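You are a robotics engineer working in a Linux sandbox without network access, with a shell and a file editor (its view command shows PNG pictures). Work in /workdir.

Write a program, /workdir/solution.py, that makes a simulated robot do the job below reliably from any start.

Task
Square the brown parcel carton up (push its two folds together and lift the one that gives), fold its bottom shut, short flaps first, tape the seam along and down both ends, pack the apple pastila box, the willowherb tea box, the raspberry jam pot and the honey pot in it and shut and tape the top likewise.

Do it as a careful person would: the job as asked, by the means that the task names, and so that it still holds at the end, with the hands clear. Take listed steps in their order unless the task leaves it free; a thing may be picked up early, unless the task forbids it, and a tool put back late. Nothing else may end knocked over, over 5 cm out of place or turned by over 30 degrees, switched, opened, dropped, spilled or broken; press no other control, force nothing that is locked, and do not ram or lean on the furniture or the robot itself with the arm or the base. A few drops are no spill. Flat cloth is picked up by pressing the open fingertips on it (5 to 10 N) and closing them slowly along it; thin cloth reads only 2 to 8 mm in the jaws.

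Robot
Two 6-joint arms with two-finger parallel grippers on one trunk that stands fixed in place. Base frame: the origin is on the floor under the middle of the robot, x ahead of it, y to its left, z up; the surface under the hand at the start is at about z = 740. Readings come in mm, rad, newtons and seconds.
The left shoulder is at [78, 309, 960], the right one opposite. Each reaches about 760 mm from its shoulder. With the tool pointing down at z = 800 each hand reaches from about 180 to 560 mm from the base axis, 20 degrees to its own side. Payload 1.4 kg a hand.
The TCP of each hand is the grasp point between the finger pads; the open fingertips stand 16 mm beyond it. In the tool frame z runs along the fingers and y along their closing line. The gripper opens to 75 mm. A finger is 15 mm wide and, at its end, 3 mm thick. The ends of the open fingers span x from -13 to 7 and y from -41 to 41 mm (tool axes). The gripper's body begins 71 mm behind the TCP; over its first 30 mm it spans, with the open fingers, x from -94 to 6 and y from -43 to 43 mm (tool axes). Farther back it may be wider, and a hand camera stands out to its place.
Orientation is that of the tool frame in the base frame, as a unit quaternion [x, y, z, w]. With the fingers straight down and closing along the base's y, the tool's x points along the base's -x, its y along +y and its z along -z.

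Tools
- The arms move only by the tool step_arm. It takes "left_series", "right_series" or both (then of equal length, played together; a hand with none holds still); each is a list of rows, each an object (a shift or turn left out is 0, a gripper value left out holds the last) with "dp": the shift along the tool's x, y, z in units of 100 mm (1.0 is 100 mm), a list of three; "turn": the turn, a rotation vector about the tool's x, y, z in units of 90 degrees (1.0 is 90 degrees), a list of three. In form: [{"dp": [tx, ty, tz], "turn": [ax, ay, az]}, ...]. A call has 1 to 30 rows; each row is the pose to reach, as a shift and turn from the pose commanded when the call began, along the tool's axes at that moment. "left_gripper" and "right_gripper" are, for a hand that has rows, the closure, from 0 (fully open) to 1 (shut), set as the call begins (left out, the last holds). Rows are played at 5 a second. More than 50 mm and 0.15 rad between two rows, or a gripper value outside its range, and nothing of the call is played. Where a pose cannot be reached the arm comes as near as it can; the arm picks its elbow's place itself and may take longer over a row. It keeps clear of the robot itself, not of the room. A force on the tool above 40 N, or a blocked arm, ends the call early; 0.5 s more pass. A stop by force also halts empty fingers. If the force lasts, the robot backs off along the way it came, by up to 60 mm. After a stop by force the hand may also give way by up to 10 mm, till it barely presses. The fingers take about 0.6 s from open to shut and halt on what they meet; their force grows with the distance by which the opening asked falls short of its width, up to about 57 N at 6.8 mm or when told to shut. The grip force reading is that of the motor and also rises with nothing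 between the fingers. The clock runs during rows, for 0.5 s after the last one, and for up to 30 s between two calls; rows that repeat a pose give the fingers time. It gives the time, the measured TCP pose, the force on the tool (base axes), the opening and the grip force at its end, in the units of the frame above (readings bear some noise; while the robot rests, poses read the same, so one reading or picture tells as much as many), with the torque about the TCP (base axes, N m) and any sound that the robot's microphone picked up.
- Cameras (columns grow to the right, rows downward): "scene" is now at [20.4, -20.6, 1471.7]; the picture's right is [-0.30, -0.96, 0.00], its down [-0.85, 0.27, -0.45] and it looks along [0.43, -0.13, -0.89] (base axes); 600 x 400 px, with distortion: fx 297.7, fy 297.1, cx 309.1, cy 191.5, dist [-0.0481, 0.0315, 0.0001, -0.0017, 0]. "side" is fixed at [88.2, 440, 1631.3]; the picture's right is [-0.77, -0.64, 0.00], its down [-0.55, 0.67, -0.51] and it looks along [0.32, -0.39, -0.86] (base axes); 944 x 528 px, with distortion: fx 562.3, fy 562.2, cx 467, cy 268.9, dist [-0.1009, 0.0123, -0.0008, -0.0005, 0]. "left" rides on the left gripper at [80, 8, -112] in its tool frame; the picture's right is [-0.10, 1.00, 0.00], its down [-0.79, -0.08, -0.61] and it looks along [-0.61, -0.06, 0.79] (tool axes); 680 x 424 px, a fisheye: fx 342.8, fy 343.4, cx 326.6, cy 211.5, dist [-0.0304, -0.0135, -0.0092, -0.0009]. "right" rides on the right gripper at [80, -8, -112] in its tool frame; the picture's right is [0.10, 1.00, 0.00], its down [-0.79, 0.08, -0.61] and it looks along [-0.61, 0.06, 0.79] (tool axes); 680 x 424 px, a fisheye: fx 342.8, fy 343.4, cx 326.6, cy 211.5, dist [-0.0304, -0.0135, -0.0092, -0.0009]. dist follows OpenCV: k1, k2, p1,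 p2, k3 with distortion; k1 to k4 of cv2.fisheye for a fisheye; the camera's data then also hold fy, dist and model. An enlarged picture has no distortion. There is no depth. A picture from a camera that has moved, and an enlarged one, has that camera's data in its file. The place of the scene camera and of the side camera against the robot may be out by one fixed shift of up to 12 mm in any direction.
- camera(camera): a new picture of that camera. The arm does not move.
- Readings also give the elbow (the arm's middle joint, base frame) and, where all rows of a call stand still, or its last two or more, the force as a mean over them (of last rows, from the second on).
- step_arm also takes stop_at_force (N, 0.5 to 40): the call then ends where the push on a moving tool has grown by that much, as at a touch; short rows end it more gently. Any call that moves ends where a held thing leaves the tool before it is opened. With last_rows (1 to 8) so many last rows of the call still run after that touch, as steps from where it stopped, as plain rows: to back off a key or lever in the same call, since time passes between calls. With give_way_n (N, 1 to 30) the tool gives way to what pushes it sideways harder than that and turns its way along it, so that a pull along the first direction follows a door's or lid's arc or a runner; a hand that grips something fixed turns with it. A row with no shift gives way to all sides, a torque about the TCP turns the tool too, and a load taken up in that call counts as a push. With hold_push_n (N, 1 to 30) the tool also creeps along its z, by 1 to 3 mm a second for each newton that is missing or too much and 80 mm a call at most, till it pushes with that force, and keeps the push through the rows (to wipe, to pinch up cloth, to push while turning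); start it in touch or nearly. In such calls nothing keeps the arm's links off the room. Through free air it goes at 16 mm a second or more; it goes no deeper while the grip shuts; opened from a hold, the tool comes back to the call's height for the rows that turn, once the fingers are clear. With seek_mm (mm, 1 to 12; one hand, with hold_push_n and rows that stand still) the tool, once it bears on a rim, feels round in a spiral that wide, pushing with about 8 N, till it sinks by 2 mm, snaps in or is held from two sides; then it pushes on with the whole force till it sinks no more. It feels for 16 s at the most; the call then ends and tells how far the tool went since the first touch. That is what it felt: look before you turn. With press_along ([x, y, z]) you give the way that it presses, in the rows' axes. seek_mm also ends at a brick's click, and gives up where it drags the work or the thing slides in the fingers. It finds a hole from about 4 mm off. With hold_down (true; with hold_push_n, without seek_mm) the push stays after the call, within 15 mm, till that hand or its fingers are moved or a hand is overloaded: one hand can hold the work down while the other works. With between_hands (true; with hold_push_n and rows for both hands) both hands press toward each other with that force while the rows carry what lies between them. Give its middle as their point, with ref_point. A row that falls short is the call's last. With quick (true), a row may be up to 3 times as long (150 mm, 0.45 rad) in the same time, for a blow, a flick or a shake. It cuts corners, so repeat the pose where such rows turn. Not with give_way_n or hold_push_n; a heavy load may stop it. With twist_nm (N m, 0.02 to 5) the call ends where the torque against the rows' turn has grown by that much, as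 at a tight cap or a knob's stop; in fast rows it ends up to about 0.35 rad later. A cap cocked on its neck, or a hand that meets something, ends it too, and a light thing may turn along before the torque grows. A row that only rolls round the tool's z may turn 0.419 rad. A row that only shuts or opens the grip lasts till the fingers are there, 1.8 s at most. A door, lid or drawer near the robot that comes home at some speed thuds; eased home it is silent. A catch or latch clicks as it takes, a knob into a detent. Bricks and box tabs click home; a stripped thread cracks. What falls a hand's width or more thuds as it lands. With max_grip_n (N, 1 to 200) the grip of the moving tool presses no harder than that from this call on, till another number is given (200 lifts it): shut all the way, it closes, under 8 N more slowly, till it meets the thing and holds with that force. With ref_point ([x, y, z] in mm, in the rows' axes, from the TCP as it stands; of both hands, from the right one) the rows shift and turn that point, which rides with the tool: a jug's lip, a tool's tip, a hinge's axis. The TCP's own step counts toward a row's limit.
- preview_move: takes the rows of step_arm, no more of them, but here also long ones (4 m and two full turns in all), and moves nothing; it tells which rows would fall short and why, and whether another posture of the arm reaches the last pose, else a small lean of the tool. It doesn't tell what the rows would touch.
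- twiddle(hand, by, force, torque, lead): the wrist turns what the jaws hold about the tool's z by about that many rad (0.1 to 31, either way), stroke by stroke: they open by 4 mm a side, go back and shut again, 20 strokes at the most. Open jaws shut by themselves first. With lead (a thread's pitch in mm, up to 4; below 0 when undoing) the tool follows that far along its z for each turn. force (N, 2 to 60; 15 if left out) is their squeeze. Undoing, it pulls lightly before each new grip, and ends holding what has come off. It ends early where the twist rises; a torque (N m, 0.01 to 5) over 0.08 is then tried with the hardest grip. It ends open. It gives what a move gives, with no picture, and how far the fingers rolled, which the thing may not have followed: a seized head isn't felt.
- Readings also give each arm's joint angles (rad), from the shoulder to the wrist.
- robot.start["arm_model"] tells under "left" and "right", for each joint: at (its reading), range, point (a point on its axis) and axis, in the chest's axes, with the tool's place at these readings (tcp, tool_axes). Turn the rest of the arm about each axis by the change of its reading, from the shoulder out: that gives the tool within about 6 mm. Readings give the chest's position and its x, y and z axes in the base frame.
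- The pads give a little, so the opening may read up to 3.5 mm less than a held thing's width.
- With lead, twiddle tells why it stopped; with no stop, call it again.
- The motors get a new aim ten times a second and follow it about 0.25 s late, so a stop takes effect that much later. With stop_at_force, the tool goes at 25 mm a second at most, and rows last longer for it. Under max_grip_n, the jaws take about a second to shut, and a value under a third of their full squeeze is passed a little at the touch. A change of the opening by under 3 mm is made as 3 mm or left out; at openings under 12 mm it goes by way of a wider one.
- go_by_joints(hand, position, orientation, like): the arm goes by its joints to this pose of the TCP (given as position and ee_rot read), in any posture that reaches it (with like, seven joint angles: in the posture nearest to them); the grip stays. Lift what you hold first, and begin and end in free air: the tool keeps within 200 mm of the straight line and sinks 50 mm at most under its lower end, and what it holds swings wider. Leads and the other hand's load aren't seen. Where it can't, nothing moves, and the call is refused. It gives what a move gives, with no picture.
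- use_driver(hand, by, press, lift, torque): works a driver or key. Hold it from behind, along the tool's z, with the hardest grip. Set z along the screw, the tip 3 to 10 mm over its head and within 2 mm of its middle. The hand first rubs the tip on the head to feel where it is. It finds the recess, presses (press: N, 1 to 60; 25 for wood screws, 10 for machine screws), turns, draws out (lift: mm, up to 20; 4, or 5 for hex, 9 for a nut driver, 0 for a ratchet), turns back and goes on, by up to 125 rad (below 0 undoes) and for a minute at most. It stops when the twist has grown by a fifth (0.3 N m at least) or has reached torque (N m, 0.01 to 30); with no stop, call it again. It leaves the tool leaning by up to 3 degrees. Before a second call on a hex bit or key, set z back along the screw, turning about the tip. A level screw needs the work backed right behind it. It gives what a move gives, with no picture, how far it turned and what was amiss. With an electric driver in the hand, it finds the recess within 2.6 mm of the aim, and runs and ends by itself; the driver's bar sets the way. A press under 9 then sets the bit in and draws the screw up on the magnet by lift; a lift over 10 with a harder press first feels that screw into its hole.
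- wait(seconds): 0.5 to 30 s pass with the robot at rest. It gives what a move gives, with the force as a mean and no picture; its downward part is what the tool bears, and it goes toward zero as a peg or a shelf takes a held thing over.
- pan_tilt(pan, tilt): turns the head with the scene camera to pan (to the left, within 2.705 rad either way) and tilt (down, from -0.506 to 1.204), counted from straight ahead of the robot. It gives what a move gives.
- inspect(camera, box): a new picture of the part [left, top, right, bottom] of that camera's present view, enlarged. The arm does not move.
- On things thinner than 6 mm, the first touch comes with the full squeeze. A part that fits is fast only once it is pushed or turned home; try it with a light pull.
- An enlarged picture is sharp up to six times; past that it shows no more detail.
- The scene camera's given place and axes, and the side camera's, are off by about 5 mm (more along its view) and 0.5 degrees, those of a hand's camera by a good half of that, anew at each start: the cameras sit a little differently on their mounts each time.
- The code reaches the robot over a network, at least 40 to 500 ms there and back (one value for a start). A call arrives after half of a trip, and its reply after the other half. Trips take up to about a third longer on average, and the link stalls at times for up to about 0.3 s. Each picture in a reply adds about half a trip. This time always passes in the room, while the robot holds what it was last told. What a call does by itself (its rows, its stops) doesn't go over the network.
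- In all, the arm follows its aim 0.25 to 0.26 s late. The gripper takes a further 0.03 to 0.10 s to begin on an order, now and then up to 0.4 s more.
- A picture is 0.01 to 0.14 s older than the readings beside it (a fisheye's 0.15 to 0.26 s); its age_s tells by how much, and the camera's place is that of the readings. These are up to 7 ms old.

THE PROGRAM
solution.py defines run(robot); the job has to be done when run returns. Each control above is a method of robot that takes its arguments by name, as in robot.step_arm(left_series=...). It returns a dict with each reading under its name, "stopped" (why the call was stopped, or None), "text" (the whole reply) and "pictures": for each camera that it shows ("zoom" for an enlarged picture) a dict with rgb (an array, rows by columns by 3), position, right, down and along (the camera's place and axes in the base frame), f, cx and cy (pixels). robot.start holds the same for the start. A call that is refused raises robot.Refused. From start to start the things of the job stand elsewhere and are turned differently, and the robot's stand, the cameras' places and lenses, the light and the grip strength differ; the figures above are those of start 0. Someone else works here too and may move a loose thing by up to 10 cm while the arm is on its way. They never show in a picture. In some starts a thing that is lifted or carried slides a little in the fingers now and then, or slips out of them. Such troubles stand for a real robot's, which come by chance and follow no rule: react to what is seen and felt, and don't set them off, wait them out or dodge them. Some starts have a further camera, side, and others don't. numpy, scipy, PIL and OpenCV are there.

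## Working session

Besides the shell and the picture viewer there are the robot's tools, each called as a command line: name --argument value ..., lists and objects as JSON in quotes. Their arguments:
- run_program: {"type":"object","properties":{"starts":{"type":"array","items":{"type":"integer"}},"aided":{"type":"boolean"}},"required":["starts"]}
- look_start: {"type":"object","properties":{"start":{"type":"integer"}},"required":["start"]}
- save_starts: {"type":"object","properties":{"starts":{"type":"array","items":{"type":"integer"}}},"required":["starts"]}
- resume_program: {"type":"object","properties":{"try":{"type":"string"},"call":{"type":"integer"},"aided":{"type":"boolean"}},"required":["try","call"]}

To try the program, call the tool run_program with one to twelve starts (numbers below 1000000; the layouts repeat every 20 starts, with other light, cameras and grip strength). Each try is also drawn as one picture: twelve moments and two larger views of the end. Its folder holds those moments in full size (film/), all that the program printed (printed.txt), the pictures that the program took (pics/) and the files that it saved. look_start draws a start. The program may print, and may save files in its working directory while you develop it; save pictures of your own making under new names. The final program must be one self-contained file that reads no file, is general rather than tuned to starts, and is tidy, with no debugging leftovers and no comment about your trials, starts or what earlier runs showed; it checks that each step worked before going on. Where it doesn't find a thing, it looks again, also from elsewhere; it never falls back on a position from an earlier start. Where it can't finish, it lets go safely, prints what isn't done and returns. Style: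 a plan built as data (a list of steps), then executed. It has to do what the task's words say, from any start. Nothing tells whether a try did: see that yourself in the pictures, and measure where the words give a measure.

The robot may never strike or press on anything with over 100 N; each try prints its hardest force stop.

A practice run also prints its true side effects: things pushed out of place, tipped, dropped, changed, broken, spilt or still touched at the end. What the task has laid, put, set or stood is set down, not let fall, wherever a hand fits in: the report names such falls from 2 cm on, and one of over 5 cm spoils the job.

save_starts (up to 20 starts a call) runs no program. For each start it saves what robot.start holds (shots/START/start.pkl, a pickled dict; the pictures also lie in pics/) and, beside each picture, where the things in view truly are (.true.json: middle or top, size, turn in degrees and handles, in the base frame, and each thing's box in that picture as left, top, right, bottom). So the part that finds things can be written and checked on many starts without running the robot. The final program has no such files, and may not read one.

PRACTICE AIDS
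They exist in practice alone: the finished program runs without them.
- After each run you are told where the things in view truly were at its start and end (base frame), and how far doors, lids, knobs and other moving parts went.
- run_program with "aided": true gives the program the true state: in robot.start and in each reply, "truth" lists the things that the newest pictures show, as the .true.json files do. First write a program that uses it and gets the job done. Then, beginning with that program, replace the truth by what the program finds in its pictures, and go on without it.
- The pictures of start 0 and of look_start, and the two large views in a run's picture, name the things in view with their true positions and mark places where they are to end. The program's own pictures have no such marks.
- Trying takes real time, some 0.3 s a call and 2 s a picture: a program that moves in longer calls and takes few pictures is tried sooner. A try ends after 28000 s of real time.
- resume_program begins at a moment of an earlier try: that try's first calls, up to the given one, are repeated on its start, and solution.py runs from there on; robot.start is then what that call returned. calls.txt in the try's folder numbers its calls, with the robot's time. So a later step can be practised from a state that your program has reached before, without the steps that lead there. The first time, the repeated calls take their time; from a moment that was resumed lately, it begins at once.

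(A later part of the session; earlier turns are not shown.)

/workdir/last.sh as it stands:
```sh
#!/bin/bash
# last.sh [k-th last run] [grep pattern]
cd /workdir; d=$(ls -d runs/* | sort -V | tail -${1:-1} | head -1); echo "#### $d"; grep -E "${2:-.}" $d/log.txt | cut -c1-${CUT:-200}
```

```bash
cd /workdir && cat src/a_arms.py src/b_things.py src/c_truth.py src/z_dev.py
```

```text
"""Make up a parcel carton with two arms, pack four goods in it and tape it shut.

Lengths are in mm, angles in degrees and forces in newtons, all in the base frame, unless a
name says otherwise. The job is the list PLAN at the end of the file; run() executes it.
"""
from dataclasses import dataclass, field, replace
from functools import partial

import cv2
import numpy as np
from scipy import ndimage, optimize
from scipy.spatial.transform import Rotation

TABLE = 740.0
X, Y, Z = np.eye(3)
HANDS = ("left", "right")


class Trouble(Exception):
    """A step did not come out as it should."""


# ---------------------------------------------------------------- geometry

def vec(*values):
    return np.array(values, float)


def unit(v):
    return v / np.linalg.norm(v)


def cos_sin(angle):
    return np.cos(np.radians(angle)), np.sin(np.radians(angle))


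def wrap(angle, period=360):
    return (angle + period / 2) % period - period / 2


def turn(axis, angle):
    return cv2.Rodrigues(unit(axis) * np.radians(angle))[0]


def rotvec(R):
    return Rotation.from_matrix(R).as_rotvec()


def heading(yaw, pitch, roll=0):
    """Tool axes for fingers that head along yaw, are pitched down and rolled about themselves."""
    return turn(Z, yaw) @ turn(Y, pitch + 90) @ turn(Z, roll)


@dataclass
class Place:
    """An upright frame on the table: x away from the robot, y to its left when yaw is 0."""
    x: float
    y: float
    yaw: float = 0.0

    @property
    def R(self):
        return turn(Z, self.yaw)

    def at(self, x=0.0, y=0.0, z=0.0):
        return vec(self.x, self.y, TABLE) + self.R @ vec(x, y, z)

    def local(self, point):
        return self.R.T @ (point - self.at())

    def near(self, other, distance, angle):
        return (np.hypot(self.x - other.x, self.y - other.y) < distance
                and abs(wrap(self.yaw - other.yaw)) < angle)


# ---------------------------------------------------------------- arms

SHOULDER = {"left": vec(60, 300, 960), "right": vec(60, -300, 960)}
UPPER_ARM, FOREARM, FOREARM_BEND = 264.0, np.hypot(245, 60), np.arctan2(60, 245)
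WRIST_TO_TCP = vec(44, 0, 166.3)
JOINT_LOW = vec(-2.57, -1.52, 0.05, -1.52, 0.05, -2.04)
JOINT_HIGH = vec(2.57, 2.04, 3.04, 1.52, 3.09, 2.04)
STIFFNESS = vec(80, 80, 80, 10, 10, 10)               # N m per rad
FRICTION = vec(0.3, 0.85, 0.85, 0.09, 0.07, 0.05)     # N m
FINGERTIP = vec(0, 0, 16)
SAG = 5.0                                             # the fingertips hang this far below their reading


@dataclass
class Goal:
    """A pose of the TCP, with the force and torque (N, N m) that the tool is to exert there."""
    p: np.ndarray
    R: np.ndarray
    wrench: np.ndarray = field(default_factory=lambda: np.zeros(6))

    @property
    def tip(self):
        return self.p + self.R @ FINGERTIP

    def pushing(self, force, at=None):
        lever = ((self.tip if at is None else at) - self.p) / 1000
        return Goal(self.p, self.R, self.wrench + np.r_[force, np.cross(lever, force)])

    def shifted(self, shift):
        return Goal(self.p + shift, self.R, self.wrench)

    def toward(self, other, share):
        R = self.R @ Rotation.from_rotvec(rotvec(self.R.T @ other.R) * share).as_matrix()
        return Goal(self.p + (other.p - self.p) * share, R,
                    self.wrench + (other.wrench - self.wrench) * share)

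    def rows_to(self, other, step):
        """How many rows the way to the other pose takes, as a real number."""
        return max(np.linalg.norm(other.p - self.p) / step,
                   np.linalg.norm(rotvec(self.R.T @ other.R)) / 0.14)


def tip_at(point, R, spot=FINGERTIP):
    """The goal that puts a spot of the tool on a point."""
    return Goal(point - R @ spot, R)


def solve_joints(hand, goal):
    """Joint angles (rad) for a pose, and the room (rad) that is left to the arm's limits."""
    wrist = goal.p - goal.R @ WRIST_TO_TCP - SHOULDER[hand]
    azimuth = np.arctan2(wrist[1], wrist[0])
    out = vec(np.cos(azimuth), np.sin(azimuth), 0)
    fingers = goal.R[:, 2]
    pitch = np.arctan2(-fingers[2], fingers @ out)
    yaw = np.arccos(np.clip(fingers[1] * out[0] - fingers[0] * out[1], -1, 1))
    unrolled = -np.cos(pitch) * Z - np.sin(pitch) * out
    roll = np.arctan2(-unrolled @ goal.R[:, 1], unrolled @ goal.R[:, 0])
    ahead, up = wrist @ out - 20 - 74 * np.cos(pitch), wrist[2] + 74 * np.sin(pitch)
    slack = 510 - np.hypot(ahead, up)
    span = np.clip(510 - slack, 60, 510)
    rise = np.arctan2(up, ahead) + np.arccos(
        (UPPER_ARM ** 2 + span ** 2 - FOREARM ** 2) / (2 * UPPER_ARM * span))
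    droop = FOREARM_BEND - np.arctan2(up - UPPER_ARM * np.sin(rise), ahead - UPPER_ARM * np.cos(rise))
    q = vec(azimuth, np.pi / 2 - rise, droop + rise, pitch - droop, yaw, roll)
    return q, min((q - JOINT_LOW).min(), (JOINT_HIGH - q).min(), slack / 100)


def joints(hand, goal):
    return solve_joints(hand, goal)[0]


def room(hand, goals):
    return min(solve_joints(hand, goal)[1] for goal in goals)


def pose_of(hand, q):
    out = vec(np.cos(q[0]), np.sin(q[0]), 0)
    droop = q[1] + q[2] - np.pi / 2
    pitch = droop + q[3]
    ahead = 20 + UPPER_ARM * np.sin(q[1]) + FOREARM * np.cos(FOREARM_BEND - droop) + 74 * np.cos(pitch)
    up = UPPER_ARM * np.cos(q[1]) + FOREARM * np.sin(FOREARM_BEND - droop) - 74 * np.sin(pitch)
    azimuth, pitch, yaw, roll = np.degrees([q[0], pitch, q[4], q[5]])
    R = heading(azimuth, pitch) @ turn(X, yaw - 90) @ turn(Z, roll)
    return Goal(SHOULDER[hand] + out * ahead + Z * up + R @ WRIST_TO_TCP, R)


def jacobian(hand, q):
    here, columns = pose_of(hand, q), []
    for nudge in 1e-5 * np.eye(6):
        there = pose_of(hand, q + nudge)
        spin = there.R @ here.R.T
        columns.append(np.r_[(there.p - here.p) / 1000, spin[2, 1], spin[0, 2], spin[1, 0]] / 1e-5)
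    return np.array(columns).T


class Arms:
    """Moves the soft arms. Each command leads its goal by what the joints give under the
    wanted push and under their own friction, and by a trim that takes out what is left."""

    def __init__(self, robot):
        self.robot, self.reading = robot, robot.start
        self.goal = {hand: self.pose(hand) for hand in HANDS}
        self.command = dict(self.goal)
        self.drag = {hand: np.zeros(6) for hand in HANDS}
        self.trim = {hand: np.zeros(6) for hand in HANDS}
        self.sounds = ""

    def pose(self, hand):
        return Goal(vec(*self.reading[hand + "_position"]),
                    Rotation.from_quat(self.reading[hand + "_ee_rot"]).as_matrix())

    def opening(self, hand):
        return self.reading[hand + "_opening"]

    def note(self, reply):
        self.reading = reply
        self.sounds += " " + str(reply.get("heard", ""))

    def heard(self):
        """The sounds since this was last asked."""
        sounds, self.sounds = self.sounds, ""
        return sounds

    def wait(self, seconds):
        self.note(self.robot.wait(seconds=seconds))

    def move(self, left=None, right=None, step=40, jaws=None, hold=0, **options):
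        """Go straight through the goals of each hand, both in step. False if stopped on the way."""
        ways = {hand: way if isinstance(way, list) else [way]
                for hand, way in zip(HANDS, (left, right)) if way is not None}
        for hand in jaws or {}:
            ways.setdefault(hand, [self.goal[hand]])
        rows = []
        for leg in range(max(map(len, ways.values()))):
            begin = dict(self.goal)
            end = {hand: way[min(leg, len(way) - 1)] for hand, way in ways.items()}
            count = int(max(begin[hand].rows_to(end[hand], step) for hand in ways)) + 1
            for k in range(1, count + 1):
                last = rows[-1] if rows else self.command
                row = {hand: self.lead(hand, begin[hand].toward(end[hand], k / count)) for hand in ways}
                parts = int(max(last[hand].rows_to(row[hand], min(step + 15, 49)) for hand in ways)) + 1
                rows += [{hand: last[hand].toward(row[hand], j / parts) for hand in ways}
                         for j in range(1, parts + 1)]
        rows += rows[-1:] * hold
        for hand, opening in (jaws or {}).items():
            options[hand + "_gripper"] = 1 - opening / 75
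        return all(self.play(rows[first:first + 30], options) for first in range(0, len(rows), 30))

    def lead(self, hand, goal):
        """Take this goal as the hand's next one and give the command for it."""
        q = joints(hand, goal)
        self.drag[hand] = np.clip(self.drag[hand] + (q - joints(hand, self.goal[hand])) / 0.004, -1, 1)
        self.goal[hand] = goal
        torque = FRICTION * self.drag[hand]
        if goal.wrench.any():
            torque = torque + jacobian(hand, q).T @ goal.wrench
        q = np.clip(q + torque / STIFFNESS + self.trim[hand], JOINT_LOW, JOINT_HIGH)
        return pose_of(hand, q)

    def play(self, rows, options):
        series = {}
        for hand in rows[0]:
            begin = self.command[hand]
            series[hand + "_series"] = [
                {"dp": (begin.R.T @ (row[hand].p - begin.p) / 100).tolist(),
                 "turn": (rotvec(begin.R.T @ row[hand].R) / (np.pi / 2)).tolist()} for row in rows]
        self.note(self.robot.step_arm(**series, **options))
        self.command.update(rows[-1])
        if not self.reading["stopped"] and "out of reach" not in self.reading["text"]:
            return True
        for hand in rows[0]:
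            self.command[hand] = self.goal[hand] = self.pose(hand)
            self.drag[hand], self.trim[hand] = np.zeros(6), np.zeros(6)
        return False

    def swing(self, left=None, right=None, **options):
        """Go through free air by the joints."""
        ends = {hand: goal for hand, goal in zip(HANDS, (left, right)) if goal is not None}
        for _ in range(2):
            spans = {hand: (joints(hand, self.goal[hand]), joints(hand, end)) for hand, end in ends.items()}
            count = int(max(np.abs(b - a).max() for a, b in spans.values()) / 0.35) + 1
            ways = {}
            for hand, (a, b) in spans.items():
                self.trim[hand] = np.zeros(6)
                ways[hand] = [replace(pose_of(hand, a + (b - a) * share),
                                      wrench=self.goal[hand].toward(ends[hand], share).wrench)
                              for share in np.arange(1, count + 1) / count]
            if self.move(**ways, **options):
                return
        raise Trouble("an arm was stopped on its way")

    def reach(self, left=None, right=None, **options):
        """Move, then take out what the hands have fallen short by."""
        arrived = self.move(left, right, **options)
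        off = {hand: self.goal[hand] for hand, way in zip(HANDS, (left, right)) if way is not None
               and np.linalg.norm(self.goal[hand].tip - self.pose(hand).tip) > 2.5}
        for hand, goal in off.items():
            self.correct(hand, goal)
        return arrived and (not off or self.move(**off))

    def correct(self, hand, goal, gain=0.9):
        miss = joints(hand, goal) - joints(hand, self.pose(hand))
        self.trim[hand] = np.clip(self.trim[hand] + gain * miss, -0.06, 0.06)


# ---------------------------------------------------------------- the things

LENGTH, WIDTH, FLAP, CARD = 200.0, 140.0, 70.0, 3.5
SHORT_HINGE, LONG_HINGE = 47.0, 50.5                  # from the middle of the walls
MIDDLE_HEIGHT = {"": 73.0, "bottom": 121.0, "top": 54.0}      # of the walls, with that end up


@dataclass
class Carton:
    """Lying, the place is the middle of the wall on the table; standing, that of the footprint."""
    place: Place
    end_up: str = ""                                  # "" while it lies, "bottom" or "top"
    corner: float = 2.0                               # the angle at its folds, 90 when square
    flaps: tuple = (0.0, 0.0, 0.0, 0.0)               # upper left, right, far, near; 90 when shut

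    def at(self, x=0.0, y=0.0, z=0.0):
        """A point of the standing carton, z counted from its shut upper face."""
        return self.place.at(x, y, MIDDLE_HEIGHT[self.end_up] + LONG_HINGE + CARD + z)


@dataclass
class Good:
    name: str
    size: tuple                                       # across the jaws, along them, height
    colour: str
    squeeze: float
    slot: tuple                                       # x and y of its foot in the carton
    hand_yaw: float                                   # of the hand in the carton
    lean: tuple                                       # of the hand toward x and y there

    @property
    def round(self):
        return self.size[0] == self.size[1]


PASTILA = Good("apple pastila box", (45, 110, 35), "pink", 12, (38, 36), -90, (-13, 0))
TEA = Good("willowherb tea box", (45, 75, 70), "green", 12, (-36, 50), -90, (11, 0))
JAM = Good("raspberry jam pot", (52, 52, 74), "red", 25, (-35, -64), 0, (0, 12))
HONEY = Good("honey pot", (52, 52, 74), "yellow", 25, (35, -64), -180, (0, 12))
BOARD = 8.0

# The tape gun's own frame: x toward its nose, z up while it lies on its side plate.
GUN_HEIGHT, GUN_WEIGHT = 29.0, 4.2
GUN_MASS_CENTRE, ROLLER, ROLLER_RADIUS = vec(10, -10, 0), vec(141.5, -50.5, 0), 12.0
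HANDLE_MIDDLE, HANDLE_NECK = vec(-80, -17.3, -5), vec(-46, -17.3, -5)


class Eyes:
    def __init__(self, robot):
        self.robot = robot; self.dir = None
    def look(self, P, k=2.3):
        d = P - vec(0, 0, 1472); a = vec(np.arctan2(d[1], d[0]), min(1.2, np.arctan2(-d[2], np.hypot(d[0], d[1]))))
        if self.dir is None or np.abs(a - self.dir).max() > 0.06:
            self.robot.pan_tilt(pan=float(a[0]), tilt=float(a[1])); self.dir = a
        self.robot.inspect(camera="scene", box=[int(309 - 300 / k), int(200 - 200 / k), int(309 + 300 / k), int(200 + 200 / k)])
        self.robot.camera(camera="scene")
        return {k.replace('brown parcel carton', '').strip(): t for k, t in self.robot.T.items() if t['n'] == self.robot.n}
    def carton(self, guess):
        T = self.look(guess.place.at(0, -60 if guess.corner < 20 else 0, 0 if guess.corner < 20 else 100))
        if getattr(self.robot.robot, 'dry', False) is True: return self.robot.robot.find('carton', guess)
        lw = T['left wall']['now'] if 'left wall' in T else T['right wall']['now'] if 'right wall' in T else 180 - T['back wall']['now']
        c = T['']; yaw = wrap(c['yaw'] + 90, 180)
        if not guess.end_up: return Carton(Place(*c['centre'][:2], yaw), "", lw)
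        C = (vec(*c['centre']) + vec(*T['back wall']['centre'])) / 2
        fl = [T.get(f'{k} {guess.end_up} flap', {}).get('now', g) for k, g in zip(('left', 'right') + (('back', 'front') if guess.end_up == 'bottom' else ('front', 'back')), guess.flaps)]
        if abs(C[2] - TABLE - MIDDLE_HEIGHT[guess.end_up]) > 12: raise Trouble(f'carton not standing {C}')
        return Carton(Place(*C[:2], yaw), guess.end_up, lw, tuple(fl))
    def gun(self, guess):
        T = self.look(guess.at())
        if getattr(self.robot.robot, 'dry', False) is True: return self.robot.robot.find('gun', guess)
        g = T['red tape gun']; return Place(*g['centre'][:2], g['yaw'])
    def good(self, good, guess):
        T = self.look(guess.at())
        if getattr(self.robot.robot, 'dry', False) is True: return self.robot.robot.find(good.name, guess)
        g = T[good.name]; return Place(*g['centre'][:2], wrap(g['yaw'] + 90, 180))


# ================================================================ DEV HARNESS
import pickle, glob, json, os, traceback, time
np.set_printoptions(precision=1, suppress=True, linewidth=200)
def I(v): return '(' + ','.join(f'{round(float(x))}' for x in v) + ')'
def log(*a, **k):
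    with open('log.txt', 'a') as f: f.write(' '.join(map(str, a)) + '\n')
print = log
def tstate(T, n):
    N = {k.replace('brown parcel carton', 'c'): t for k, t in T.items() if t['n'] == n}; o = ''
    if 'c' in N: c = N['c']; o += f"c{I(c['centre'])} y{c['yaw'] + 90:.0f} t{c['tilt']:.0f}"
    for k, t in sorted(N.items()):
        if 'now' in t and abs(t['now']) > 2.5 and 'back wall' not in k and not ('right wall' in k and 'c left wall' in N): o += ' ' + ''.join(w[0] for w in k.split()[1:3]) + f"{t['now']:.0f}"
    return o
class Proxy:
    def __init__(s, robot):
        s.robot, s.start, s.Refused, s.n, s.T, s.calls, s.job = robot, robot.start, robot.Refused, 0, {}, [], None
        s.take(robot.start)
    def take(s, r):
        for t in r.get('truth', []): s.T[t['name']] = dict(t, n=s.n)
    def __getattr__(s, name):
        def call(**kw):
            r = getattr(s.robot, name)(**kw); s.n += 1; s.take(r)
            s.calls.append(dict({k: v for k, v in r.items() if k not in ('pictures', 'text')}, n=s.n, call=name))
            for cam, p in r.get('pictures', {}).items():
                cv2.imwrite(f'v{s.n:03d}_{cam}.png', p['rgb'][..., ::-1]); s.calls[-1]['pic'] = {k: v for k, v in p.items() if k != 'rgb'}
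            if name == 'step_arm':
                o = f'[{s.n}] ' + [f.name + ':' + str(f.lineno) for f in traceback.extract_stack() if f.name not in ('call', 'play', '<genexpr>', 'move', 'swing', 'reach')][-1]
                for h in HANDS:
                    if h + '_series' in kw:
                        m = Goal(vec(*r[h + '_position']), Rotation.from_quat(r[h + '_ee_rot']).as_matrix())
                        o += f" {h[0].upper()}{I(m.tip)} e{I(m.tip - s.job.arms.goal[h].tip)} F{I(r[h + '_ft_force'])} o{r[h + '_opening']:.0f}"
                extra = [l[:130] for l in r['text'].split('\n') if 'out of reach' in l or l.startswith(('heard', 'stopped'))]
                log(o, '|', tstate(s.T, s.n), *extra)
            return r
        return call
_lead = Arms.lead
def lead(self, hand, goal):
    q, m = solve_joints(hand, goal)
    if m < 0 and getattr(lead, 'n', None) != self.robot.n: lead.n = self.robot.n; log(f'   !! reach {hand} {I(goal.p)} q{I(np.degrees(q))} {m:.2f}')
    return _lead(self, hand, goal)
Arms.lead = lead
class Saver(pickle.Pickler):
    def persistent_id(s, o):
        if isinstance(o, Proxy): return 'robot'
        if isinstance(o, type) and globals().get(o.__name__) is o and o.__module__ == __name__: return o.__name__
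def run(robot):
    P = Proxy(robot); first = 0
    if RESUME:
        class Loader(pickle.Unpickler):
            def persistent_load(s, k): return P if k == 'robot' else globals()[k]
        first = RESUME[1]; job, P.n, P.T = Loader(open(glob.glob(f'/workdir/runs/{RESUME[0]}*/ck{first}.pkl')[0], 'rb')).load()
        fresh = Job(P)
        for a, b in ((job, fresh), (job.arms, fresh.arms), (job.eyes, fresh.eyes)):
            for k, v in vars(b).items(): vars(a).setdefault(k, v)
    else: job = Job(P)
    P.job = job
    try:
        for i, (name, action, *args) in list(enumerate(PLAN)) + [(len(PLAN), ('end', None))]:
            if i < first: continue
            Saver(open(f'ck{i}.pkl', 'wb')).dump((job, P.n, P.T)); log(f'=== {i} @{P.n} {name} t={job.arms.reading["clock"]:.0f} cpu={time.process_time():.0f}')
            if action is None or i == STOP: break
            action(job, *args)
    except Trouble as e: log('TROUBLE', e)
    except Exception: log('CRASH', traceback.format_exc()[-900:])
    pickle.dump(P.calls, open('calls.pkl', 'wb'))
```

```bash
cd /workdir && cat src/d_job.py
```

```text
# ---------------------------------------------------------------- the job

PARKED = {"left": Goal(vec(280, 480, 980), heading(35, 80)),
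          "right": Goal(vec(190, -570, 990), heading(-65, 80))}
# Where the arms reach best for each part of the work.
FLAT_PLACE = Place(415, -210, 0)
LYING_PLACE = Place(410, -225, 0)
FOLDING_PLACE = Place(425, -195, 0)
PACKING_PLACE = Place(340, -135, 33)
GUN_PLACE = Place(420, -620, 38)


class Job:
    """What is known of the robot and the things while the plan runs."""

    def __init__(self, robot):
        self.arms, self.eyes = Arms(robot), Eyes(robot)
        self.carton = Carton(Place(440, -160))
        self.gun = self.gun_home = Place(470, -560)
        self.gun_grasp = None
        self.attempt = 0

    def see_carton(self, **expected):
        self.carton = self.eyes.carton(replace(self.carton, **expected))
        return self.carton.place

    def see_gun(self):
        self.gun = self.eyes.gun(self.gun)
        return self.gun

    def park(self, *hands):
        away = {hand: PARKED[hand] for hand in hands if self.arms.goal[hand].rows_to(PARKED[hand], 20) > 1}
        if away:
            self.arms.swing(**away)

    def approach(self, place, see, hover, **options):
        """Bring the hands to their hover goals at a thing, till it is seen to have stayed put."""
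        for _ in range(3):
            self.arms.swing(**hover(place), **options)
            place, before = see(), place
            if place.near(before, 12, 6):
                break
        return place


def check(condition, complaint):
    if not condition:
        raise Trouble(complaint)


def prodding(hand, place, point, lean, spot=FINGERTIP):
    """A fingertip on a point, from the hand's own side: the jaws lie along the place's y and the
    hand leans outward. It is pitched as steeply as the arm's reach allows."""
    tilt = place.R @ turn(X, -lean if hand == "left" else lean)
    goals = [tip_at(point, tilt @ heading(0, pitch), spot) for pitch in range(86, 40, -3)]
    return max(goals, key=lambda goal: min(room(hand, [goal]), 0.3))


def from_end(place, side, lean, tipped=0.0, flip=1):
    """Tool axes for a hand at the carton's left (1) or right (-1) end with the jaws across the
    carton, leaning outward, the fingers tipped away from the robot. With flip -1 the sloping
    edge of the fingers is on the outside."""
    (c, s), (ct, st) = cos_sin(lean), cos_sin(tipped)
    down, outward = vec(st, 0, -ct), side * Y
    x, z = flip * (outward * c + down * s), down * c - outward * s
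    return place.R @ np.c_[x, np.cross(z, x), z]


def look_around(job):
    job.arms.swing(**PARKED)
    job.gun_home = job.see_gun()
    job.see_carton()


def shift_gun(job, to):
    """Carry the gun by the middle of its handle to another place on the table."""
    arms = job.arms

    def handle(place, height=0.0):
        return Goal(place.at(*HANDLE_MIDDLE) + Z * (GUN_HEIGHT + height), heading(place.yaw, 90))

    def carried(place, height):
        return handle(place, height).pushing(Z * GUN_WEIGHT, place.at(*GUN_MASS_CENTRE))

    place = job.approach(job.gun, job.see_gun, lambda at: {"right": handle(at, 85)}, jaws={"right": 62})
    arms.reach(right=handle(place, 25), step=20)
    arms.move(right=handle(place), step=15)
    arms.move(jaws={"right": 0}, hold=3, max_grip_n=200)
    arms.move(right=[carried(place, 30), carried(to, 30)], step=20)
    arms.move(right=[carried(to, 3), handle(to, -2)], step=10)
    arms.move(jaws={"right": 62}, hold=2)
    arms.move(right=handle(to, 90))
    job.gun = to


def slide_flat_carton(job):
    """Draw the flat carton with two fingertips to where both hands have room at its folds."""
    arms = job.arms

    def fingers(place, height, force=0.0):
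        return tip_at(place.at(0, -70, 2 * CARD + height), heading(place.yaw, 90)).pushing(-Z * force)

    place = job.approach(job.carton.place, job.see_carton, lambda at: {"right": fingers(at, 85)},
                         jaws={"right": 75})
    arms.move(right=[fingers(place, 15), fingers(place, 0, 6)], step=15)
    arms.move(right=fingers(FLAT_PLACE, 0, 6), step=12)
    arms.move(right=fingers(FLAT_PLACE, 70), step=20)
    job.see_carton(place=FLAT_PLACE)


def open_carton(job):
    """Push the two folds together and lift the right one, which gives, till the walls stand."""
    arms, gape = job.arms, (15, 19, 11)[job.attempt % 3]
    upper_finger = vec(4, gape / 2 + 2.5, 16)       # level with the fold when the other is on the table

    def tips(place, corner=0.0, gap=0.0, heights=(0.0, 0.0), force=0.0):
        c, s = cos_sin(corner)
        left = place.at(-10, LENGTH / 2 + gap, heights[0])
        right = place.at(-10, -LENGTH / 2 - WIDTH * c - gap, WIDTH * s + heights[1])
        push, down = unit(left - right) * force, Z * min(force, 2)
        planted = down + Z * force / 3 if corner < 70 else 0
        return {"left": prodding("left", place, left, 23 + corner / 10).pushing(-push * vec(1, 1, 0) - planted),
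                "right": prodding("right", place, right, 24, upper_finger).pushing(
                    push if corner else push - down)}

    def too_far_apart():
        return (np.linalg.norm(arms.pose("left").tip - arms.pose("right").tip)
                - np.linalg.norm(arms.goal["left"].tip - arms.goal["right"].tip))

    place = job.approach(job.carton.place, job.see_carton, lambda at: tips(at, 0, 14, (115, 90)),
                         jaws={"left": 0, "right": gape})
    arms.reach(**tips(place, 0, 14, (20, 28)))
    arms.move(**tips(place, 0, 14, (-8, 0)), step=10)
    low = (arms.pose("left").tip[2] - TABLE,
           (arms.pose("right").p + arms.pose("right").R @ upper_finger)[2] - TABLE)
    for force in (6, 12, 18):
        arms.move(**tips(place, 0, -3, low, force), step=5)
        check(too_far_apart() > -25, "a fingertip slipped off a fold")
    extra = 0.0
    for corner, force, at in ((20, 14, place), (38, 11, place), (52, 8, place), (64, 6, place),
                              (76, 5, LYING_PLACE), (90, 4, LYING_PLACE)):
        arms.move(**tips(at, corner, -3, (low[0] if at is place else 16, 0), force + extra), step=10)
        extra = np.clip(extra + 0.12 * (too_far_apart() + 5), -2, 8)
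    job.carton = Carton(LYING_PLACE, "", 92)


def set_corners(job):
    """Press the walls over beyond the square and hold them there, so that they spring back to it."""
    arms, place = job.arms, job.see_carton()

    def fold(corner, height=0.0):
        c, s = cos_sin(corner)
        return prodding("right", place, place.at(-10, -LENGTH / 2 - WIDTH * c, WIDTH * s + height), 24,
                        vec(4, 10, 16))

    def top(corner, height=0.0):
        c, s = cos_sin(corner)
        return tip_at(place.at(0, 10 - WIDTH * c, 2 * CARD + WIDTH * s + height), from_end(place, 1, 55))

    beside = prodding("left", place, place.at(-10, 122, 60), 32)
    arms.move(right=fold(92).pushing(-Z * 3), left=Goal(arms.goal["left"].p, arms.goal["left"].R), step=15)
    arms.move(left=[beside, tip_at(place.at(0, 170, 180), top(90).R), top(110, 35)])
    arms.move(right=[fold(a).pushing(-Z * 3) for a in (102, 112)], step=12, jaws={"left": 50})
    arms.move(left=top(112).pushing(-Z * 3), step=15)
    arms.move(left=[top(a).pushing(-Z * 6) for a in (124, 135)], right=[fold(112, 20), fold(95, 50)], step=12)
    arms.wait(8)
    arms.move(left=[top(120), top(105), top(90, 5), top(90, 50)], step=12)
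    arms.swing(**PARKED)
    job.see_carton(corner=90)


def across_short_flaps(carton, y, z, tipped=18, force=0.0):
    """The right hand's fingertips over the left short flap and its heel over the right one."""
    goal = tip_at(carton.at(-12, y, z), from_end(carton.place, -1, 37, tipped, -1))
    return goal.pushing(-Z * force).pushing(-Z * force, carton.at(-12, y - 110, z))


def fold_left_flap(job):
    """Bend it in the jaws, which does not push the walls askew, then press it on down."""
    arms = job.arms

    def on_flap(place, angle, lean, radius=48, gape=0.0, force=0.0, pitch=72):
        c, s = cos_sin(angle)
        point = replace(job.carton, place=place).at(-10, 101.75 - radius * s, radius * c - 2 * CARD + SAG)
        return tip_at(point, place.R @ turn(X, lean) @ heading(0, pitch), vec(0, gape / 2, 16)).pushing(
            place.R @ vec(0, -min(c / 2, 0.25), -1) * force)

    job.park("left")
    flap = partial(on_flap, job.approach(job.carton.place, job.see_carton,
                                         lambda at: {"right": on_flap(at, 0, 0, 98, pitch=58)},
                                         jaws={"right": 50}))
    arms.reach(right=flap(0, 0), step=15)
    arms.move(jaws={"right": 0}, hold=2, max_grip_n=200)
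    arms.move(right=[flap(a, a, force=force) for a, force in ((0, 3), (20, 6), (42, 6), (61, 6))], step=10)
    arms.move(right=flap(76, 58, 52, 14, 6), jaws={"right": 14}, step=10)
    arms.move(right=[flap(92, 45, 52, 40, 5.5), flap(108, 35, 50, 40, 4.5)], jaws={"right": 40}, step=10, hold=8)
    arms.move(right=[flap(60, 35, 55, 40), flap(35, 25, 95, 40), flap(25, 10, 125, pitch=58)], step=20)
    job.see_carton(flaps=(56, 0, 0, 0))


def fold_right_flap(job):
    """Push it in against the left hand's brace; then the right hand holds both short flaps down."""
    arms, carton = job.arms, job.carton
    left = carton.place.R @ Y

    def brace(gap, z=-22, force=0.0):
        return tip_at(carton.at(0, 105 + gap, z), from_end(carton.place, 1, 56)).pushing(-left * force)

    def on_flap(angle, radius, gap=0.0, force=0.0):
        c, s = cos_sin(angle)
        goal = across_short_flaps(carton, radius * s - 101.75 - (gap + 5) * c, radius * c + gap * s, 38 - angle / 5)
        return goal.shifted(carton.place.R @ X * 10).pushing((left * c - Z * s) * force)

    arms.swing(brace(45, 45), on_flap(0, 110, 35), jaws={"left": 60, "right": 0})
    arms.reach(brace(18), on_flap(0, 55, 18), step=20)
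    for angle, force in ((10, 4), (35, 5.5), (65, 5), (95, 4)):
        arms.move(brace(0, force=max(force * cos_sin(angle)[0], 0)), on_flap(angle, 55, 0, force), step=10)
    arms.move([brace(20), brace(60, 45)], [on_flap(60, 60, 15), across_short_flaps(carton, -30, 65)], step=15)
    job.see_carton(flaps=(56, 54, 0, 0))
    arms.reach(right=across_short_flaps(job.carton, 62, 58))
    arms.move(right=[across_short_flaps(job.carton, 62, 20), across_short_flaps(job.carton, 57, -3, force=2.5)],
              step=10)


def on_long_flap(carton, side, angle, y=68, radius=45, force=0.0):
    """The left hand's jaws about the left corner of the far (1) or near (-1) long flap."""
    c, s = cos_sin(angle)
    hinge = vec(side * 71.75, y, -CARD)
    goal = tip_at(carton.at(*(hinge + radius * vec(-side * s, 0, c))),
                  from_end(carton.place, 1, 72, side * angle))
    return goal.pushing(-Z * force, carton.at(*hinge))


def fold_long_flap(job, side):
    """Take a long flap by its corner and crease it over the short ones."""
    arms, carton = job.arms, job.carton
    flap, most = partial(on_long_flap, carton, side), 88 if carton.end_up == "bottom" else 80
    arms.swing(left=flap(0, 165, 60), jaws={"left": 52})
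    arms.reach(left=flap(0, 125, 50))
    arms.move(left=flap(0), step=15)
    arms.move(jaws={"left": 0}, hold=2, max_grip_n=200)
    arms.move(left=[flap(a, force=3) for a in (12, 24, 35)], step=10)
    if side > 0:
        arms.move(right=[across_short_flaps(carton, 45, 60), across_short_flaps(carton, 20, 100),
                         across_short_flaps(carton, -60, 100)], step=20)
    arms.move(left=[flap(a, force=3) for a in (50, 68, most)], step=10, hold=8)
    arms.move(left=[flap(65, force=1), flap(42)], step=15)
    arms.move(jaws={"left": 22}, hold=2)
    arms.move(left=flap(42, 140, 55), step=20)
    job.park("right")
    job.see_carton(flaps=(83, 86, 38, 0 if side > 0 else 38))


def shift_carton(job, to, force=3):
    """Slide the standing carton between the hands, unless it stands near enough."""
    arms = job.arms
    if job.carton.place.near(to, 12, 5):
        return
    height = MIDDLE_HEIGHT[job.carton.end_up] + (10 if job.carton.end_up == "top" else -25)
    take_by_end_walls(job, height, 15, force)
    arms.move(**by_end_walls(to, height, 15, 0, force), step=10)
    arms.move(**by_end_walls(to, height, 15, 30), step=15)
    arms.move(**by_end_walls(to, height + 130, 30, 50))
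    job.see_carton(place=to)


def gun_at(job, roller, R, push=0 * Z):
    """The right hand's goal that puts the gun's roller on a point, with R as the gun's axes."""
    goal = Goal(roller + R @ (job.gun_grasp.p - ROLLER), R @ job.gun_grasp.R)
    return goal.pushing(Z * GUN_WEIGHT, roller + R @ (GUN_MASS_CENTRE - ROLLER)).pushing(push, roller)


def gun_lying(job, place, height):
    return gun_at(job, place.at(*ROLLER) + Z * (GUN_HEIGHT + height), place.R)


def gun_taping(job, y, z, tilt=0.0, push=(0.0, 0.0)):
    """The gun upright in the plane of the seam, its handle tilted toward the left end."""
    c, s = cos_sin(tilt)
    nose, R = vec(0, -s, -c), job.carton.place.R
    return gun_at(job, job.carton.at(0, y, z), R @ np.c_[nose, np.cross(-X, nose), -X], R @ vec(0, *push))


def take_gun(job):
    """Grip the neck of its handle so that the hand is level when the gun is upright."""
    arms = job.arms

    def neck(place, height=0.0):
        return Goal(place.at(*HANDLE_NECK) + Z * (GUN_HEIGHT + height), heading(place.yaw + 180, 90))

    job.park("left", "right")
    place = job.approach(job.see_gun(), job.see_gun, lambda at: {"right": neck(at, 100)}, jaws={"right": 62})
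    arms.reach(right=neck(place, 30), step=20)
    arms.move(right=neck(place), step=15)
    arms.move(jaws={"right": 0}, hold=3, max_grip_n=200)
    check(17 < arms.opening("right") < 27, "the hand missed the tape gun's handle")
    job.gun_grasp = Goal(HANDLE_NECK, heading(180, 90))
    arms.move(right=gun_lying(job, place, 120), step=20)


def put_gun(job):
    arms = job.arms
    arms.swing(right=gun_taping(job, -260, 60))
    arms.swing(right=gun_lying(job, GUN_PLACE, 120))
    arms.move(right=gun_lying(job, GUN_PLACE, 20), step=20)
    lying = gun_lying(job, GUN_PLACE, 0)
    arms.move(right=[lying, Goal(lying.p, lying.R)], step=8)
    arms.move(jaws={"right": 62}, hold=2)
    job.gun, job.gun_grasp = GUN_PLACE, None
    arms.move(right=Goal(lying.p + Z * 110, lying.R))


def tape_seam(job):
    """While the left hand holds the flaps shut, roll the tape up the right end and along the seam."""
    arms, carton = job.arms, job.carton
    gun = partial(gun_taping, job)

    def holder(y, z, force=0.0):
        return tip_at(carton.at(0, y, z), from_end(carton.place, 1, 48)).pushing(-Z * force)

    arms.swing(left=holder(70, 85), right=gun(-260, 20), jaws={"left": 75})
    arms.reach(left=holder(55, 65))
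    arms.move(left=[holder(55, 35), holder(55, 20, 5), holder(55, 0, 12)], step=10)
    arms.move(left=holder(55, 0, 13), jaws={"left": 37}, hold=2)
    arms.reach(right=gun(-140, -52), step=20)
    for y, z, push in ((-116, -52, (4, 0)), (-116, -8, (4, 0)), (-116, 14, (0, 0)), (-95, 16, (0, 0)),
                       (-92, 12, (0, -4.5)), (-45, 12, (0, -4.5))):
        arms.move(right=gun(y, z, 0, push), step=8)
    arms.move(left=[holder(55, 10), holder(70, 70), holder(230, 70)], step=20)
    job.park("left")
    arms.move(right=gun(88, 12, 0, (0, -4.5)), step=8)
    job.see_carton(flaps=(90, 90, 90, 90))


def tape_left_end(job):
    """Tilt the gun over the edge, roll it down the wall and draw it away, which cuts the tape."""
    arms, carton = job.arms, job.carton
    gun = partial(gun_taping, job)

    def holder(y, z, pitch=52, force=0.0):
        return tip_at(carton.at(-5, y, z), heading(-52, pitch, -58)).pushing(-Z * force)

    high = tip_at(vec(500, 180, 1100), heading(-15, 30, -55))
    arms.move(right=[gun(88, 12, tilt, (0, -3)) for tilt in (30, 60, 88)], step=12)
    arms.move(right=[gun(92, 22, 88), gun(125, 20, 88), gun(125, 0, 88)], step=10)
    arms.swing(left=high)
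    arms.move(left=[holder(10, 170, 32), holder(10, 70, 45)])
    arms.move(left=[holder(15, 5), holder(15, 0, force=11)], step=15)
    for y, z, push in ((116, -5, (-4, 0)), (116, -55, (-4, 0)), (124, -55, (0, 0))):
        arms.move(right=gun(y, z, 88, push), step=8)
    arms.move(left=[holder(15, 10), holder(10, 70, 45), holder(10, 170, 32), high], step=25)
    job.park("left")
    arms.move(right=[gun(150, -35, 60), gun(180, 0, 30), gun(180, 50)], step=15)
    arms.move(right=gun(-150, 70))
    job.see_carton()


def by_end_walls(place, height, tipped, gap=0.0, force=0.0, x=0.0):
    """The left hand's shut fingertips and the right hand's spread ones on the end walls."""
    inward = place.R @ Y * force
    left = place.R @ turn(X, -37) @ heading(0, min(90 - 0.7 * tipped, 80))
    return {"left": tip_at(place.at(x, 104 + gap, height), left).pushing(-inward),
            "right": tip_at(place.at(x, -107 - gap, height), from_end(place, -1, 37, tipped, -1)).pushing(inward)}


def take_by_end_walls(job, height, tipped, force):
    over = MIDDLE_HEIGHT[job.carton.end_up] + 110
    place = job.approach(job.carton.place, job.see_carton, lambda at: by_end_walls(at, over, 30, 40),
                         jaws={"left": 0, "right": 62})
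    job.arms.reach(**by_end_walls(place, height, tipped, 20))
    job.arms.move(**by_end_walls(place, height, tipped, 0, force), step=8)
    return place


def tip_carton(job, end_up, to):
    """Turn it between the hands by a quarter turn, its upper side going away from the robot."""
    arms, begin, end = job.arms, MIDDLE_HEIGHT[job.carton.end_up] + 4, MIDDLE_HEIGHT[end_up] + 4
    place = take_by_end_walls(job, begin, 64, 9)
    for at, height, tipped, x in ((place, begin + 20, 64, 0), (place, 155, 34, 0), (to, 160, 0, -30),
                                  (to, end + 22, -16, -22), (to, end - 10, -16, 0)):
        arms.move(**by_end_walls(at, height, tipped, 0, 9, x), step=10)
    arms.move(**by_end_walls(to, end, -10, 30), step=10)
    job.see_carton(place=to, end_up=end_up)


def stand_carton(job):
    """Take it by the upper one of its bottom flaps and turn that end up."""
    arms = job.arms

    def on_flap(place, tilt, height=0.0, radius=48):
        c, s = cos_sin(tilt)
        along, across = LONG_HINGE + radius, WIDTH / 2 + CARD / 2
        point = place.at(across * s - along * c, 12,
                         (MIDDLE_HEIGHT["bottom"] + along) * s + (MIDDLE_HEIGHT[""] + across) * c + height)
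        return tip_at(point, from_end(place, 1, 66, min(90 - tilt, 72)))

    place = job.approach(job.carton.place, job.see_carton, lambda at: {"left": on_flap(at, 0, 100, 95)},
                         jaws={"left": 50})
    arms.reach(left=on_flap(place, 0, 5, 92), step=20)
    arms.move(left=on_flap(place, 0, 5), step=12)
    arms.move(left=on_flap(place, 18, 18), jaws={"left": 22}, step=12)
    arms.move(jaws={"left": 0}, hold=2, max_grip_n=200)
    arms.move(left=[on_flap(place, 40, 20), on_flap(FOLDING_PLACE, 70, 25), on_flap(FOLDING_PLACE, 90, 26)], step=15)
    standing = on_flap(FOLDING_PLACE, 90, 5)
    arms.move(left=standing, step=8)
    arms.move(jaws={"left": 30}, hold=2)
    arms.move(left=[standing.shifted(vec(0, 25, 50)), standing.shifted(vec(-30, 130, 60))], step=20)
    job.see_carton(place=FOLDING_PLACE, end_up="bottom")


PLAN = [
    ("look round", look_around),
    ("lay the tape gun ready", shift_gun, GUN_PLACE),
    ("slide the flat carton clear", slide_flat_carton),
    ("open the carton", open_carton),
    ("square it", set_corners),
    ("stand it bottom up", stand_carton),
    ("fold the left bottom flap", fold_left_flap),
    ("fold the right bottom flap", fold_right_flap),
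    ("fold the far bottom flap", fold_long_flap, 1),
    ("fold the near bottom flap", fold_long_flap, -1),
    ("set the carton straight", shift_carton, FOLDING_PLACE),
    ("take the tape gun", take_gun),
    ("tape the bottom seam", tape_seam),
    ("tape down its left end", tape_left_end),
    ("put the tape gun down", put_gun),
    ("tip the carton on its side", tip_carton, "", LYING_PLACE),
    ("stand it upright", tip_carton, "top", PACKING_PLACE),
]
```

```bash
cd /workdir && CUT=220 ./last.sh 1 | cut -d' ' -f1,3- ; ls runs/056_start0 | head -50; ls dev
```

```text
####
=== @118 set the carton straight t=189 cpu=0
[119] L(428,-42,969) e(0,0,-2) F(0,1,-1) o0 R(487,-327,971) e(-1,-1,0) F(-4,2,-2) o62 | c(387,-197,861) y12 t90 bb33 fb40 lb86 lw89 rb86
[122] L(430,-62,836) e(-1,0,0) F(-2,1,1) o0 R(482,-306,835) e(-2,1,-1) F(-2,0,1) o62 | c(387,-197,861) y12 t90 fb40 lb86 lw89 rb86
[123] L(438,-83,843) e(2,-2,7) F(-2,6,0) o0 R(479,-287,835) e(-1,1,-1) F(4,-5,-1) o62 | c(388,-193,861) y13 t90 fb39 lb86 lw90 rb85
[124] L(429,-92,841) e(4,-1,5) F(-1,3,1) o0 R(423,-302,833) e(-2,0,-3) F(0,-4,0) o62 | c(358,-189,861) y1 t90 fb39 lb86 lw90 rb85
[125] L(425,-61,833) e(0,0,-3) F(3,-2,-1) o0 R(426,-333,836) e(1,-1,0) F(-1,1,1) o62 | c(356,-190,861) y1 t90 fb39 lb86 lw90 rb85
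[126] L(426,-40,963) e(1,1,-3) F(0,0,-2) o0 R(425,-353,965) e(0,-1,-1) F(0,0,-2) o62 | c(356,-190,861) y1 t90 bb33 fb39 lb86 lw90 rb85
=== @128 take the tape gun t=200 cpu=1
[129] L(281,481,965) e(-1,0,1) F(1,0,1) o0 R(195,-578,976) e(4,-6,2) F(1,-3,2) o62 | c(356,-190,861) y1 t90 fb39 rb85 rw90
[133] R(394,-653,852) e(3,-1,4) F(-3,4,-1) o62 | c(356,-190,861) y1 t90 rb85 rw90
[136] R(394,-653,780) e(3,-1,2) F(1,-2,0) o62 | c(356,-190,861) y1 t90 rb85 rw90
[137] R(391,-651,775) e(0,2,-3) F(2,-1,1) o62 | c(356,-190,861) y1 t90 rb85 rw90
[138] R(392,-652,750) e(2,0,2) F(0,-2,5) o62 | c(356,-190,861) y1 t90 rb85 rw90
[139] R(395,-658,752) e(4,-5,4) F(0,-1,5) o22 | c(356,-190,861) y1 t90 rb85 rw90
[140] R(393,-655,864) e(3,-2,-4) F(0,2,-5) o22 | c(356,-190,861) y1 t90 rb85 rw90
=== @140 tape the bottom seam t=218 cpu=1
[141] L(426,-120,1001) e(-1,-2,1) F(3,-2,2) o75 R(455,-481,1123) e(1,0,1) F(2,-1,-3) o22 | c(356,-190,861) y1 t90 bb33 fb39 lb86 lw90 rb85
[142] L(426,-132,980) e(-1,1,0) F(-2,3,-1) o75 | c(356,-190,861) y1 t90 bb33 fb39 lb86 lw90 rb85
[143] L(431,-138,927) e(4,-5,12) F(-1,0,14) o75 | c(356,-190,861) y1 t90 bb81 fb85 lb89 lw90 rb89
[144] L(431,-137,922) e(4,-4,7) F(0,0,14) o37 | c(355,-190,861) y1 t90 bb90 fb90 lb90 lw90 rb90
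[145] R(451,-360,1051) e(-1,1,0) F(2,-1,-3) o22 | c(355,-190,861) y1 t90 bb90 fb90 lb90 lw90 rb90
[146] R(451,-337,1052) e(-1,0,1) F(1,-6,-4) o22 | c(352,-184,861) y-1 t90 bb90 fb90 lb90 lw90 rb90
[147] R(450,-336,1092) e(-2,2,-3) F(0,-4,-7) o22 | c(352,-183,862) y-1 t90 bb90 fb90 lb90 lw90 rb90 heard: rip
[148] R(450,-337,1119) e(-2,0,3) F(0,0,-6) o22 | c(352,-184,861) y-1 t90 bb90 fb90 lb90 lw90 rb90
[149] R(450,-316,1121) e(-2,1,3) F(0,-1,-6) o22 | c(352,-184,861) y-1 t90 bb90 fb90 lb90 lw90 rb90
[150] R(449,-314,1119) e(-2,-1,5) F(0,-1,2) o22 | c(352,-184,861) y-1 t90 bb90 fb90 lb90 lw90 rb90 heard: rip
[151] R(450,-268,1119) e(0,-2,5) F(-1,0,0) o22 | c(352,-184,861) y-1 t90 bb90 fb90 lb90 lw90 rb90 heard: rip
[152] L(423,41,981) e(-1,0,-4) F(0,0,-1) o37 | c(352,-184,861) y-1 t90 bb90 fb90 lb90 lw90 rb90
[153] L(282,481,964) e(0,0,0) F(1,2,0) o37 | c(352,-184,861) y-1 t90 bb90 fb90 lb90 lw90 rb90
[154] R(446,-135,1118) e(-2,-1,3) F(-3,-2,0) o22 | c(352,-184,861) y-1 t90 bb90 fb90 lb90 lw90 rb90 heard: rip, rip, rip
=== @157 tape down its left end t=252 cpu=1
[158] R(445,87,967) e(-4,-1,0) F(-1,-3,0) o22 | c(352,-184,861) y-1 t90 bb90 fb90 lb90 lw90
[159] R(445,125,957) e(-5,0,2) F(0,-2,-3) o22 | c(352,-184,861) y-1 t90 bb90 fb90 lb90 lw90
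[160] L(499,180,1097) e(-1,0,-3) F(0,-1,0) o37 | c(352,-184,861) y-1 t90 bb90 fb90 lb90 lw90
[161] L(419,-177,988) e(0,-2,3) F(-1,1,0) o37 | c(352,-184,861) y-1 t90 bb90 fb90 lb90 lw90 rb90
[162] L(418,-171,931) e(-1,-1,16) F(-3,2,17) o36 | c(355,-184,861) y-1 t90 bb90 fb90 lb90 lw90 rb90
[163] R(449,102,947) e(-2,-15,-3) F(1,4,-4) o22 | c(355,-185,861) y-1 t90 bb90 fb90 lb90 lw90 rb90
[164] R(449,104,899) e(-1,-12,-1) F(-1,0,-2) o22 | c(355,-185,861) y-1 t90 bb90 fb90 lb90 lw90 rb90
[165] R(448,123,904) e(-3,-2,4) F(-1,-3,-3) o22 | c(355,-185,861) y-1 t90 bb90 fb90 lb90 lw90 rb90
[166] L(501,179,1098) e(1,-1,-2) F(2,0,0) o37 | c(355,-185,861) y-1 t90 bb90 fb90 lb90 lw90
[167] L(282,483,965) e(0,1,1) F(-1,-1,-1) o37 | c(355,-185,861) y-1 t90 bb90 fb90 lb90 lw90
[168] R(444,-37,1155) e(-3,2,2) F(2,4,-4) o22 | c(355,-185,861) y-1 t90 bb90 fb90 lb90 lw90 rb90 heard: snap
[169] R(441,-370,1172) e(0,-1,0) F(-1,1,-5) o22 | c(355,-185,861) y-1 t90 bb90 fb90 lb90 lw90 rb90
=== @171 put the tape gun down t=291 cpu=1
[172] R(442,-481,1161) e(-1,-1,-1) F(-1,2,-6) o22 | c(355,-185,861) y-1 t90 bb90 fb90 rb90 rw90
[173] R(399,-665,873) e(5,-3,5) F(-1,1,-5) o22 | c(355,-185,861) y-1 t90 rb90 rw90
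[174] R(399,-666,770) e(4,-4,2) F(0,0,-5) o22 | c(355,-185,861) y-1 t90 rb90 rw90
[175] R(398,-667,753) e(4,-5,5) F(1,-2,1) o22 | c(355,-185,861) y-1 t90 rb90 rw90
[176] R(395,-661,753) e(1,1,5) F(-2,1,6) o62 | c(355,-185,861) y-1 t90 rb90 rw90
[177] R(397,-662,856) e(2,0,-2) F(-3,4,-1) o62 | c(355,-185,861) y-1 t90 rb90 rw90
=== @177 tip the carton on its side t=305 cpu=1
[178] L(429,-42,971) e(0,0,0) F(-1,1,-1) o0 R(424,-334,969) e(-1,-1,-2) F(2,-1,0) o62 | c(355,-185,861) y-1 t90 bb90 fb90 lb90 lw90 rb90
[181] L(428,-61,863) e(-1,1,-2) F(0,1,1) o0 R(424,-314,863) e(-1,-1,-2) F(0,-1,1) o62 | c(355,-185,861) y-1 t90 bb90 fb90 lb90 lw90 rb90
[182] L(432,-87,876) e(3,-5,11) F(-1,12,1) o0 R(422,-294,866) e(-3,0,1) F(0,-10,-1) o62 | c(360,-178,861) y-4 t90 bb90 fb90 lb90 lw90 rb90
[183] L(429,-85,883) e(0,-2,-2) F(0,8,-2) o0 R(422,-291,883) e(-3,2,-2) F(0,-7,-2) o62 | c(361,-179,864) y-1 t90 bb90 fb90 lb90 lw90 rb90
[184] L(427,-83,894) e(-2,-1,-1) F(-2,8,-2) o0 R(423,-290,895) e(-2,3,0) F(-2,-6,1) o62 | c(359,-178,895) y0 t103 bb90 fb90 lb90 lw90 rb90
[185] L(379,-121,895) e(-1,0,-5) F(-2,11,-2) o0 R(380,-327,905) e(0,5,5) F(-1,-7,-1) o62 | c(320,-214,921) y1 t115 bb90 fb90 lb90 lw90 rb90
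[186] L(392,-130,862) e(4,-9,23) F(0,9,5) o0 R(390,-335,839) e(2,-3,0) F(-3,-8,2) o62 | c(330,-224,905) y1 t114 bb90 bt10 fb90 lb90 lw90 rb90
[187] L(417,-130,832) e(7,-9,25) F(-3,12,4) o0 R(412,-335,809) e(2,-3,2) F(-2,-8,1) o62 | c(370,-224,919) y2 t127 bb90 bt7 fb90 lb90 lw90 rb90 rt3
[188] L(411,-93,816) e(1,-2,-1) F(2,-3,0) o0 R(412,-361,815) e(2,1,-2) F(1,0,0) o62 | c(464,-215,885) y2 t180 fb90 lb90 lw90 rb90
=== @191 stand it upright t=323 cpu=1
[192] L(459,-71,920) e(0,0,-3) F(0,0,0) o0 R(469,-361,921) e(0,1,-2) F(2,-2,0) o62 | c(464,-215,885) y2 t180 bb90 fb90 lb90 lw90 rb90
[196] L(459,-90,816) e(0,1,-1) F(1,0,1) o0 R(468,-342,816) e(-1,0,-1) F(0,0,1) o62 | c(464,-215,885) y2 t180 bb90 fb90 lb90 lw90 rb90
[197] L(465,-116,828) e(4,-5,11) F(0,10,0) o0 R(465,-322,818) e(-3,0,1) F(0,-9,-1) o62 | c(470,-210,885) y-1 t180 bb90 fb90 lb90 lw90 rb90
[198] L(461,-112,835) e(1,-1,-2) F(1,8,-2) o0 R(464,-318,834) e(-4,4,-3) F(1,-9,-2) o62 | c(468,-208,888) y0 t179 bb90 fb90 lb90 lw90 rb90
[199] L(459,-112,893) e(-2,-1,-2) F(-4,10,0) o0 R(467,-318,899) e(-1,4,4) F(-1,-7,0) o62 | c(481,-206,951) y2 t168 bb90 fb90 lb90 lw90 rb90
[200] L(263,-69,905) e(5,-5,5) F(-2,3,0) o0 R(383,-236,895) e(9,5,-5) F(1,-5,0) o62 | c(345,-134,957) y34 t160 bb90 fb90 lb90 lw90 rb90
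[201] L(273,-76,842) e(8,-16,22) F(-6,9,6) o0 R(396,-238,808) e(16,-1,-12) F(1,-6,0) o62 | c(373,-126,881) y34 t137 bb90 fb90 lb90 lw90 rb90
[202] L(288,-61,802) e(4,-13,14) F(-5,6,1) o0 R(411,-223,779) e(13,2,-9) F(1,-6,1) o62 | c(412,-94,792) y34 t90 bb90 fb90 lb90 lw90 rb90
[203] L(267,-23,798) e(0,-1,0) F(0,-1,-1) o0 R(431,-252,788) e(16,-2,-10) F(0,1,0) o62 | c(412,-92,792) y34 t90 bb90 fb90 lb90 lw90 rb90
=== @206 end t=345 cpu=2
calls.pkl
calls.txt
ck10.pkl
ck11.pkl
ck12.pkl
ck13.pkl
ck14.pkl
ck15.pkl
ck16.pkl
ck17.pkl
film
film.png
log.txt
pics
printed.txt
solution.py
v120_zoom.png
v121_scene.png
v127_zoom.png
v128_scene.png
v131_zoom.png
v132_scene.png
v134_zoom.png
v135_scene.png
v156_zoom.png
v157_scene.png
v170_zoom.png
v171_scene.png
v179_zoom.png
v180_scene.png
v190_zoom.png
v191_scene.png
v194_zoom.png
v195_scene.png
v205_zoom.png
v206_scene.png
clear.py
dry.py
dry2.py
e1.py
e10.py
e11.py
e12.py
e13.py
e14.py
e15.py
e16.py
e17.py
e18.py
e19.py
e2.py
e20.py
e21.py
e22.py
e23.py
e24.py
e25.py
e26.py
e27.py
e28.py
e29.py
e3.py
e30.py
e4.py
e5.py
e6.py
e7.py
e8.py
e9.py
k.py
kin.py
kin2.py
lib0.py
mont.py
rep.py
sim.py
vis0.py
```

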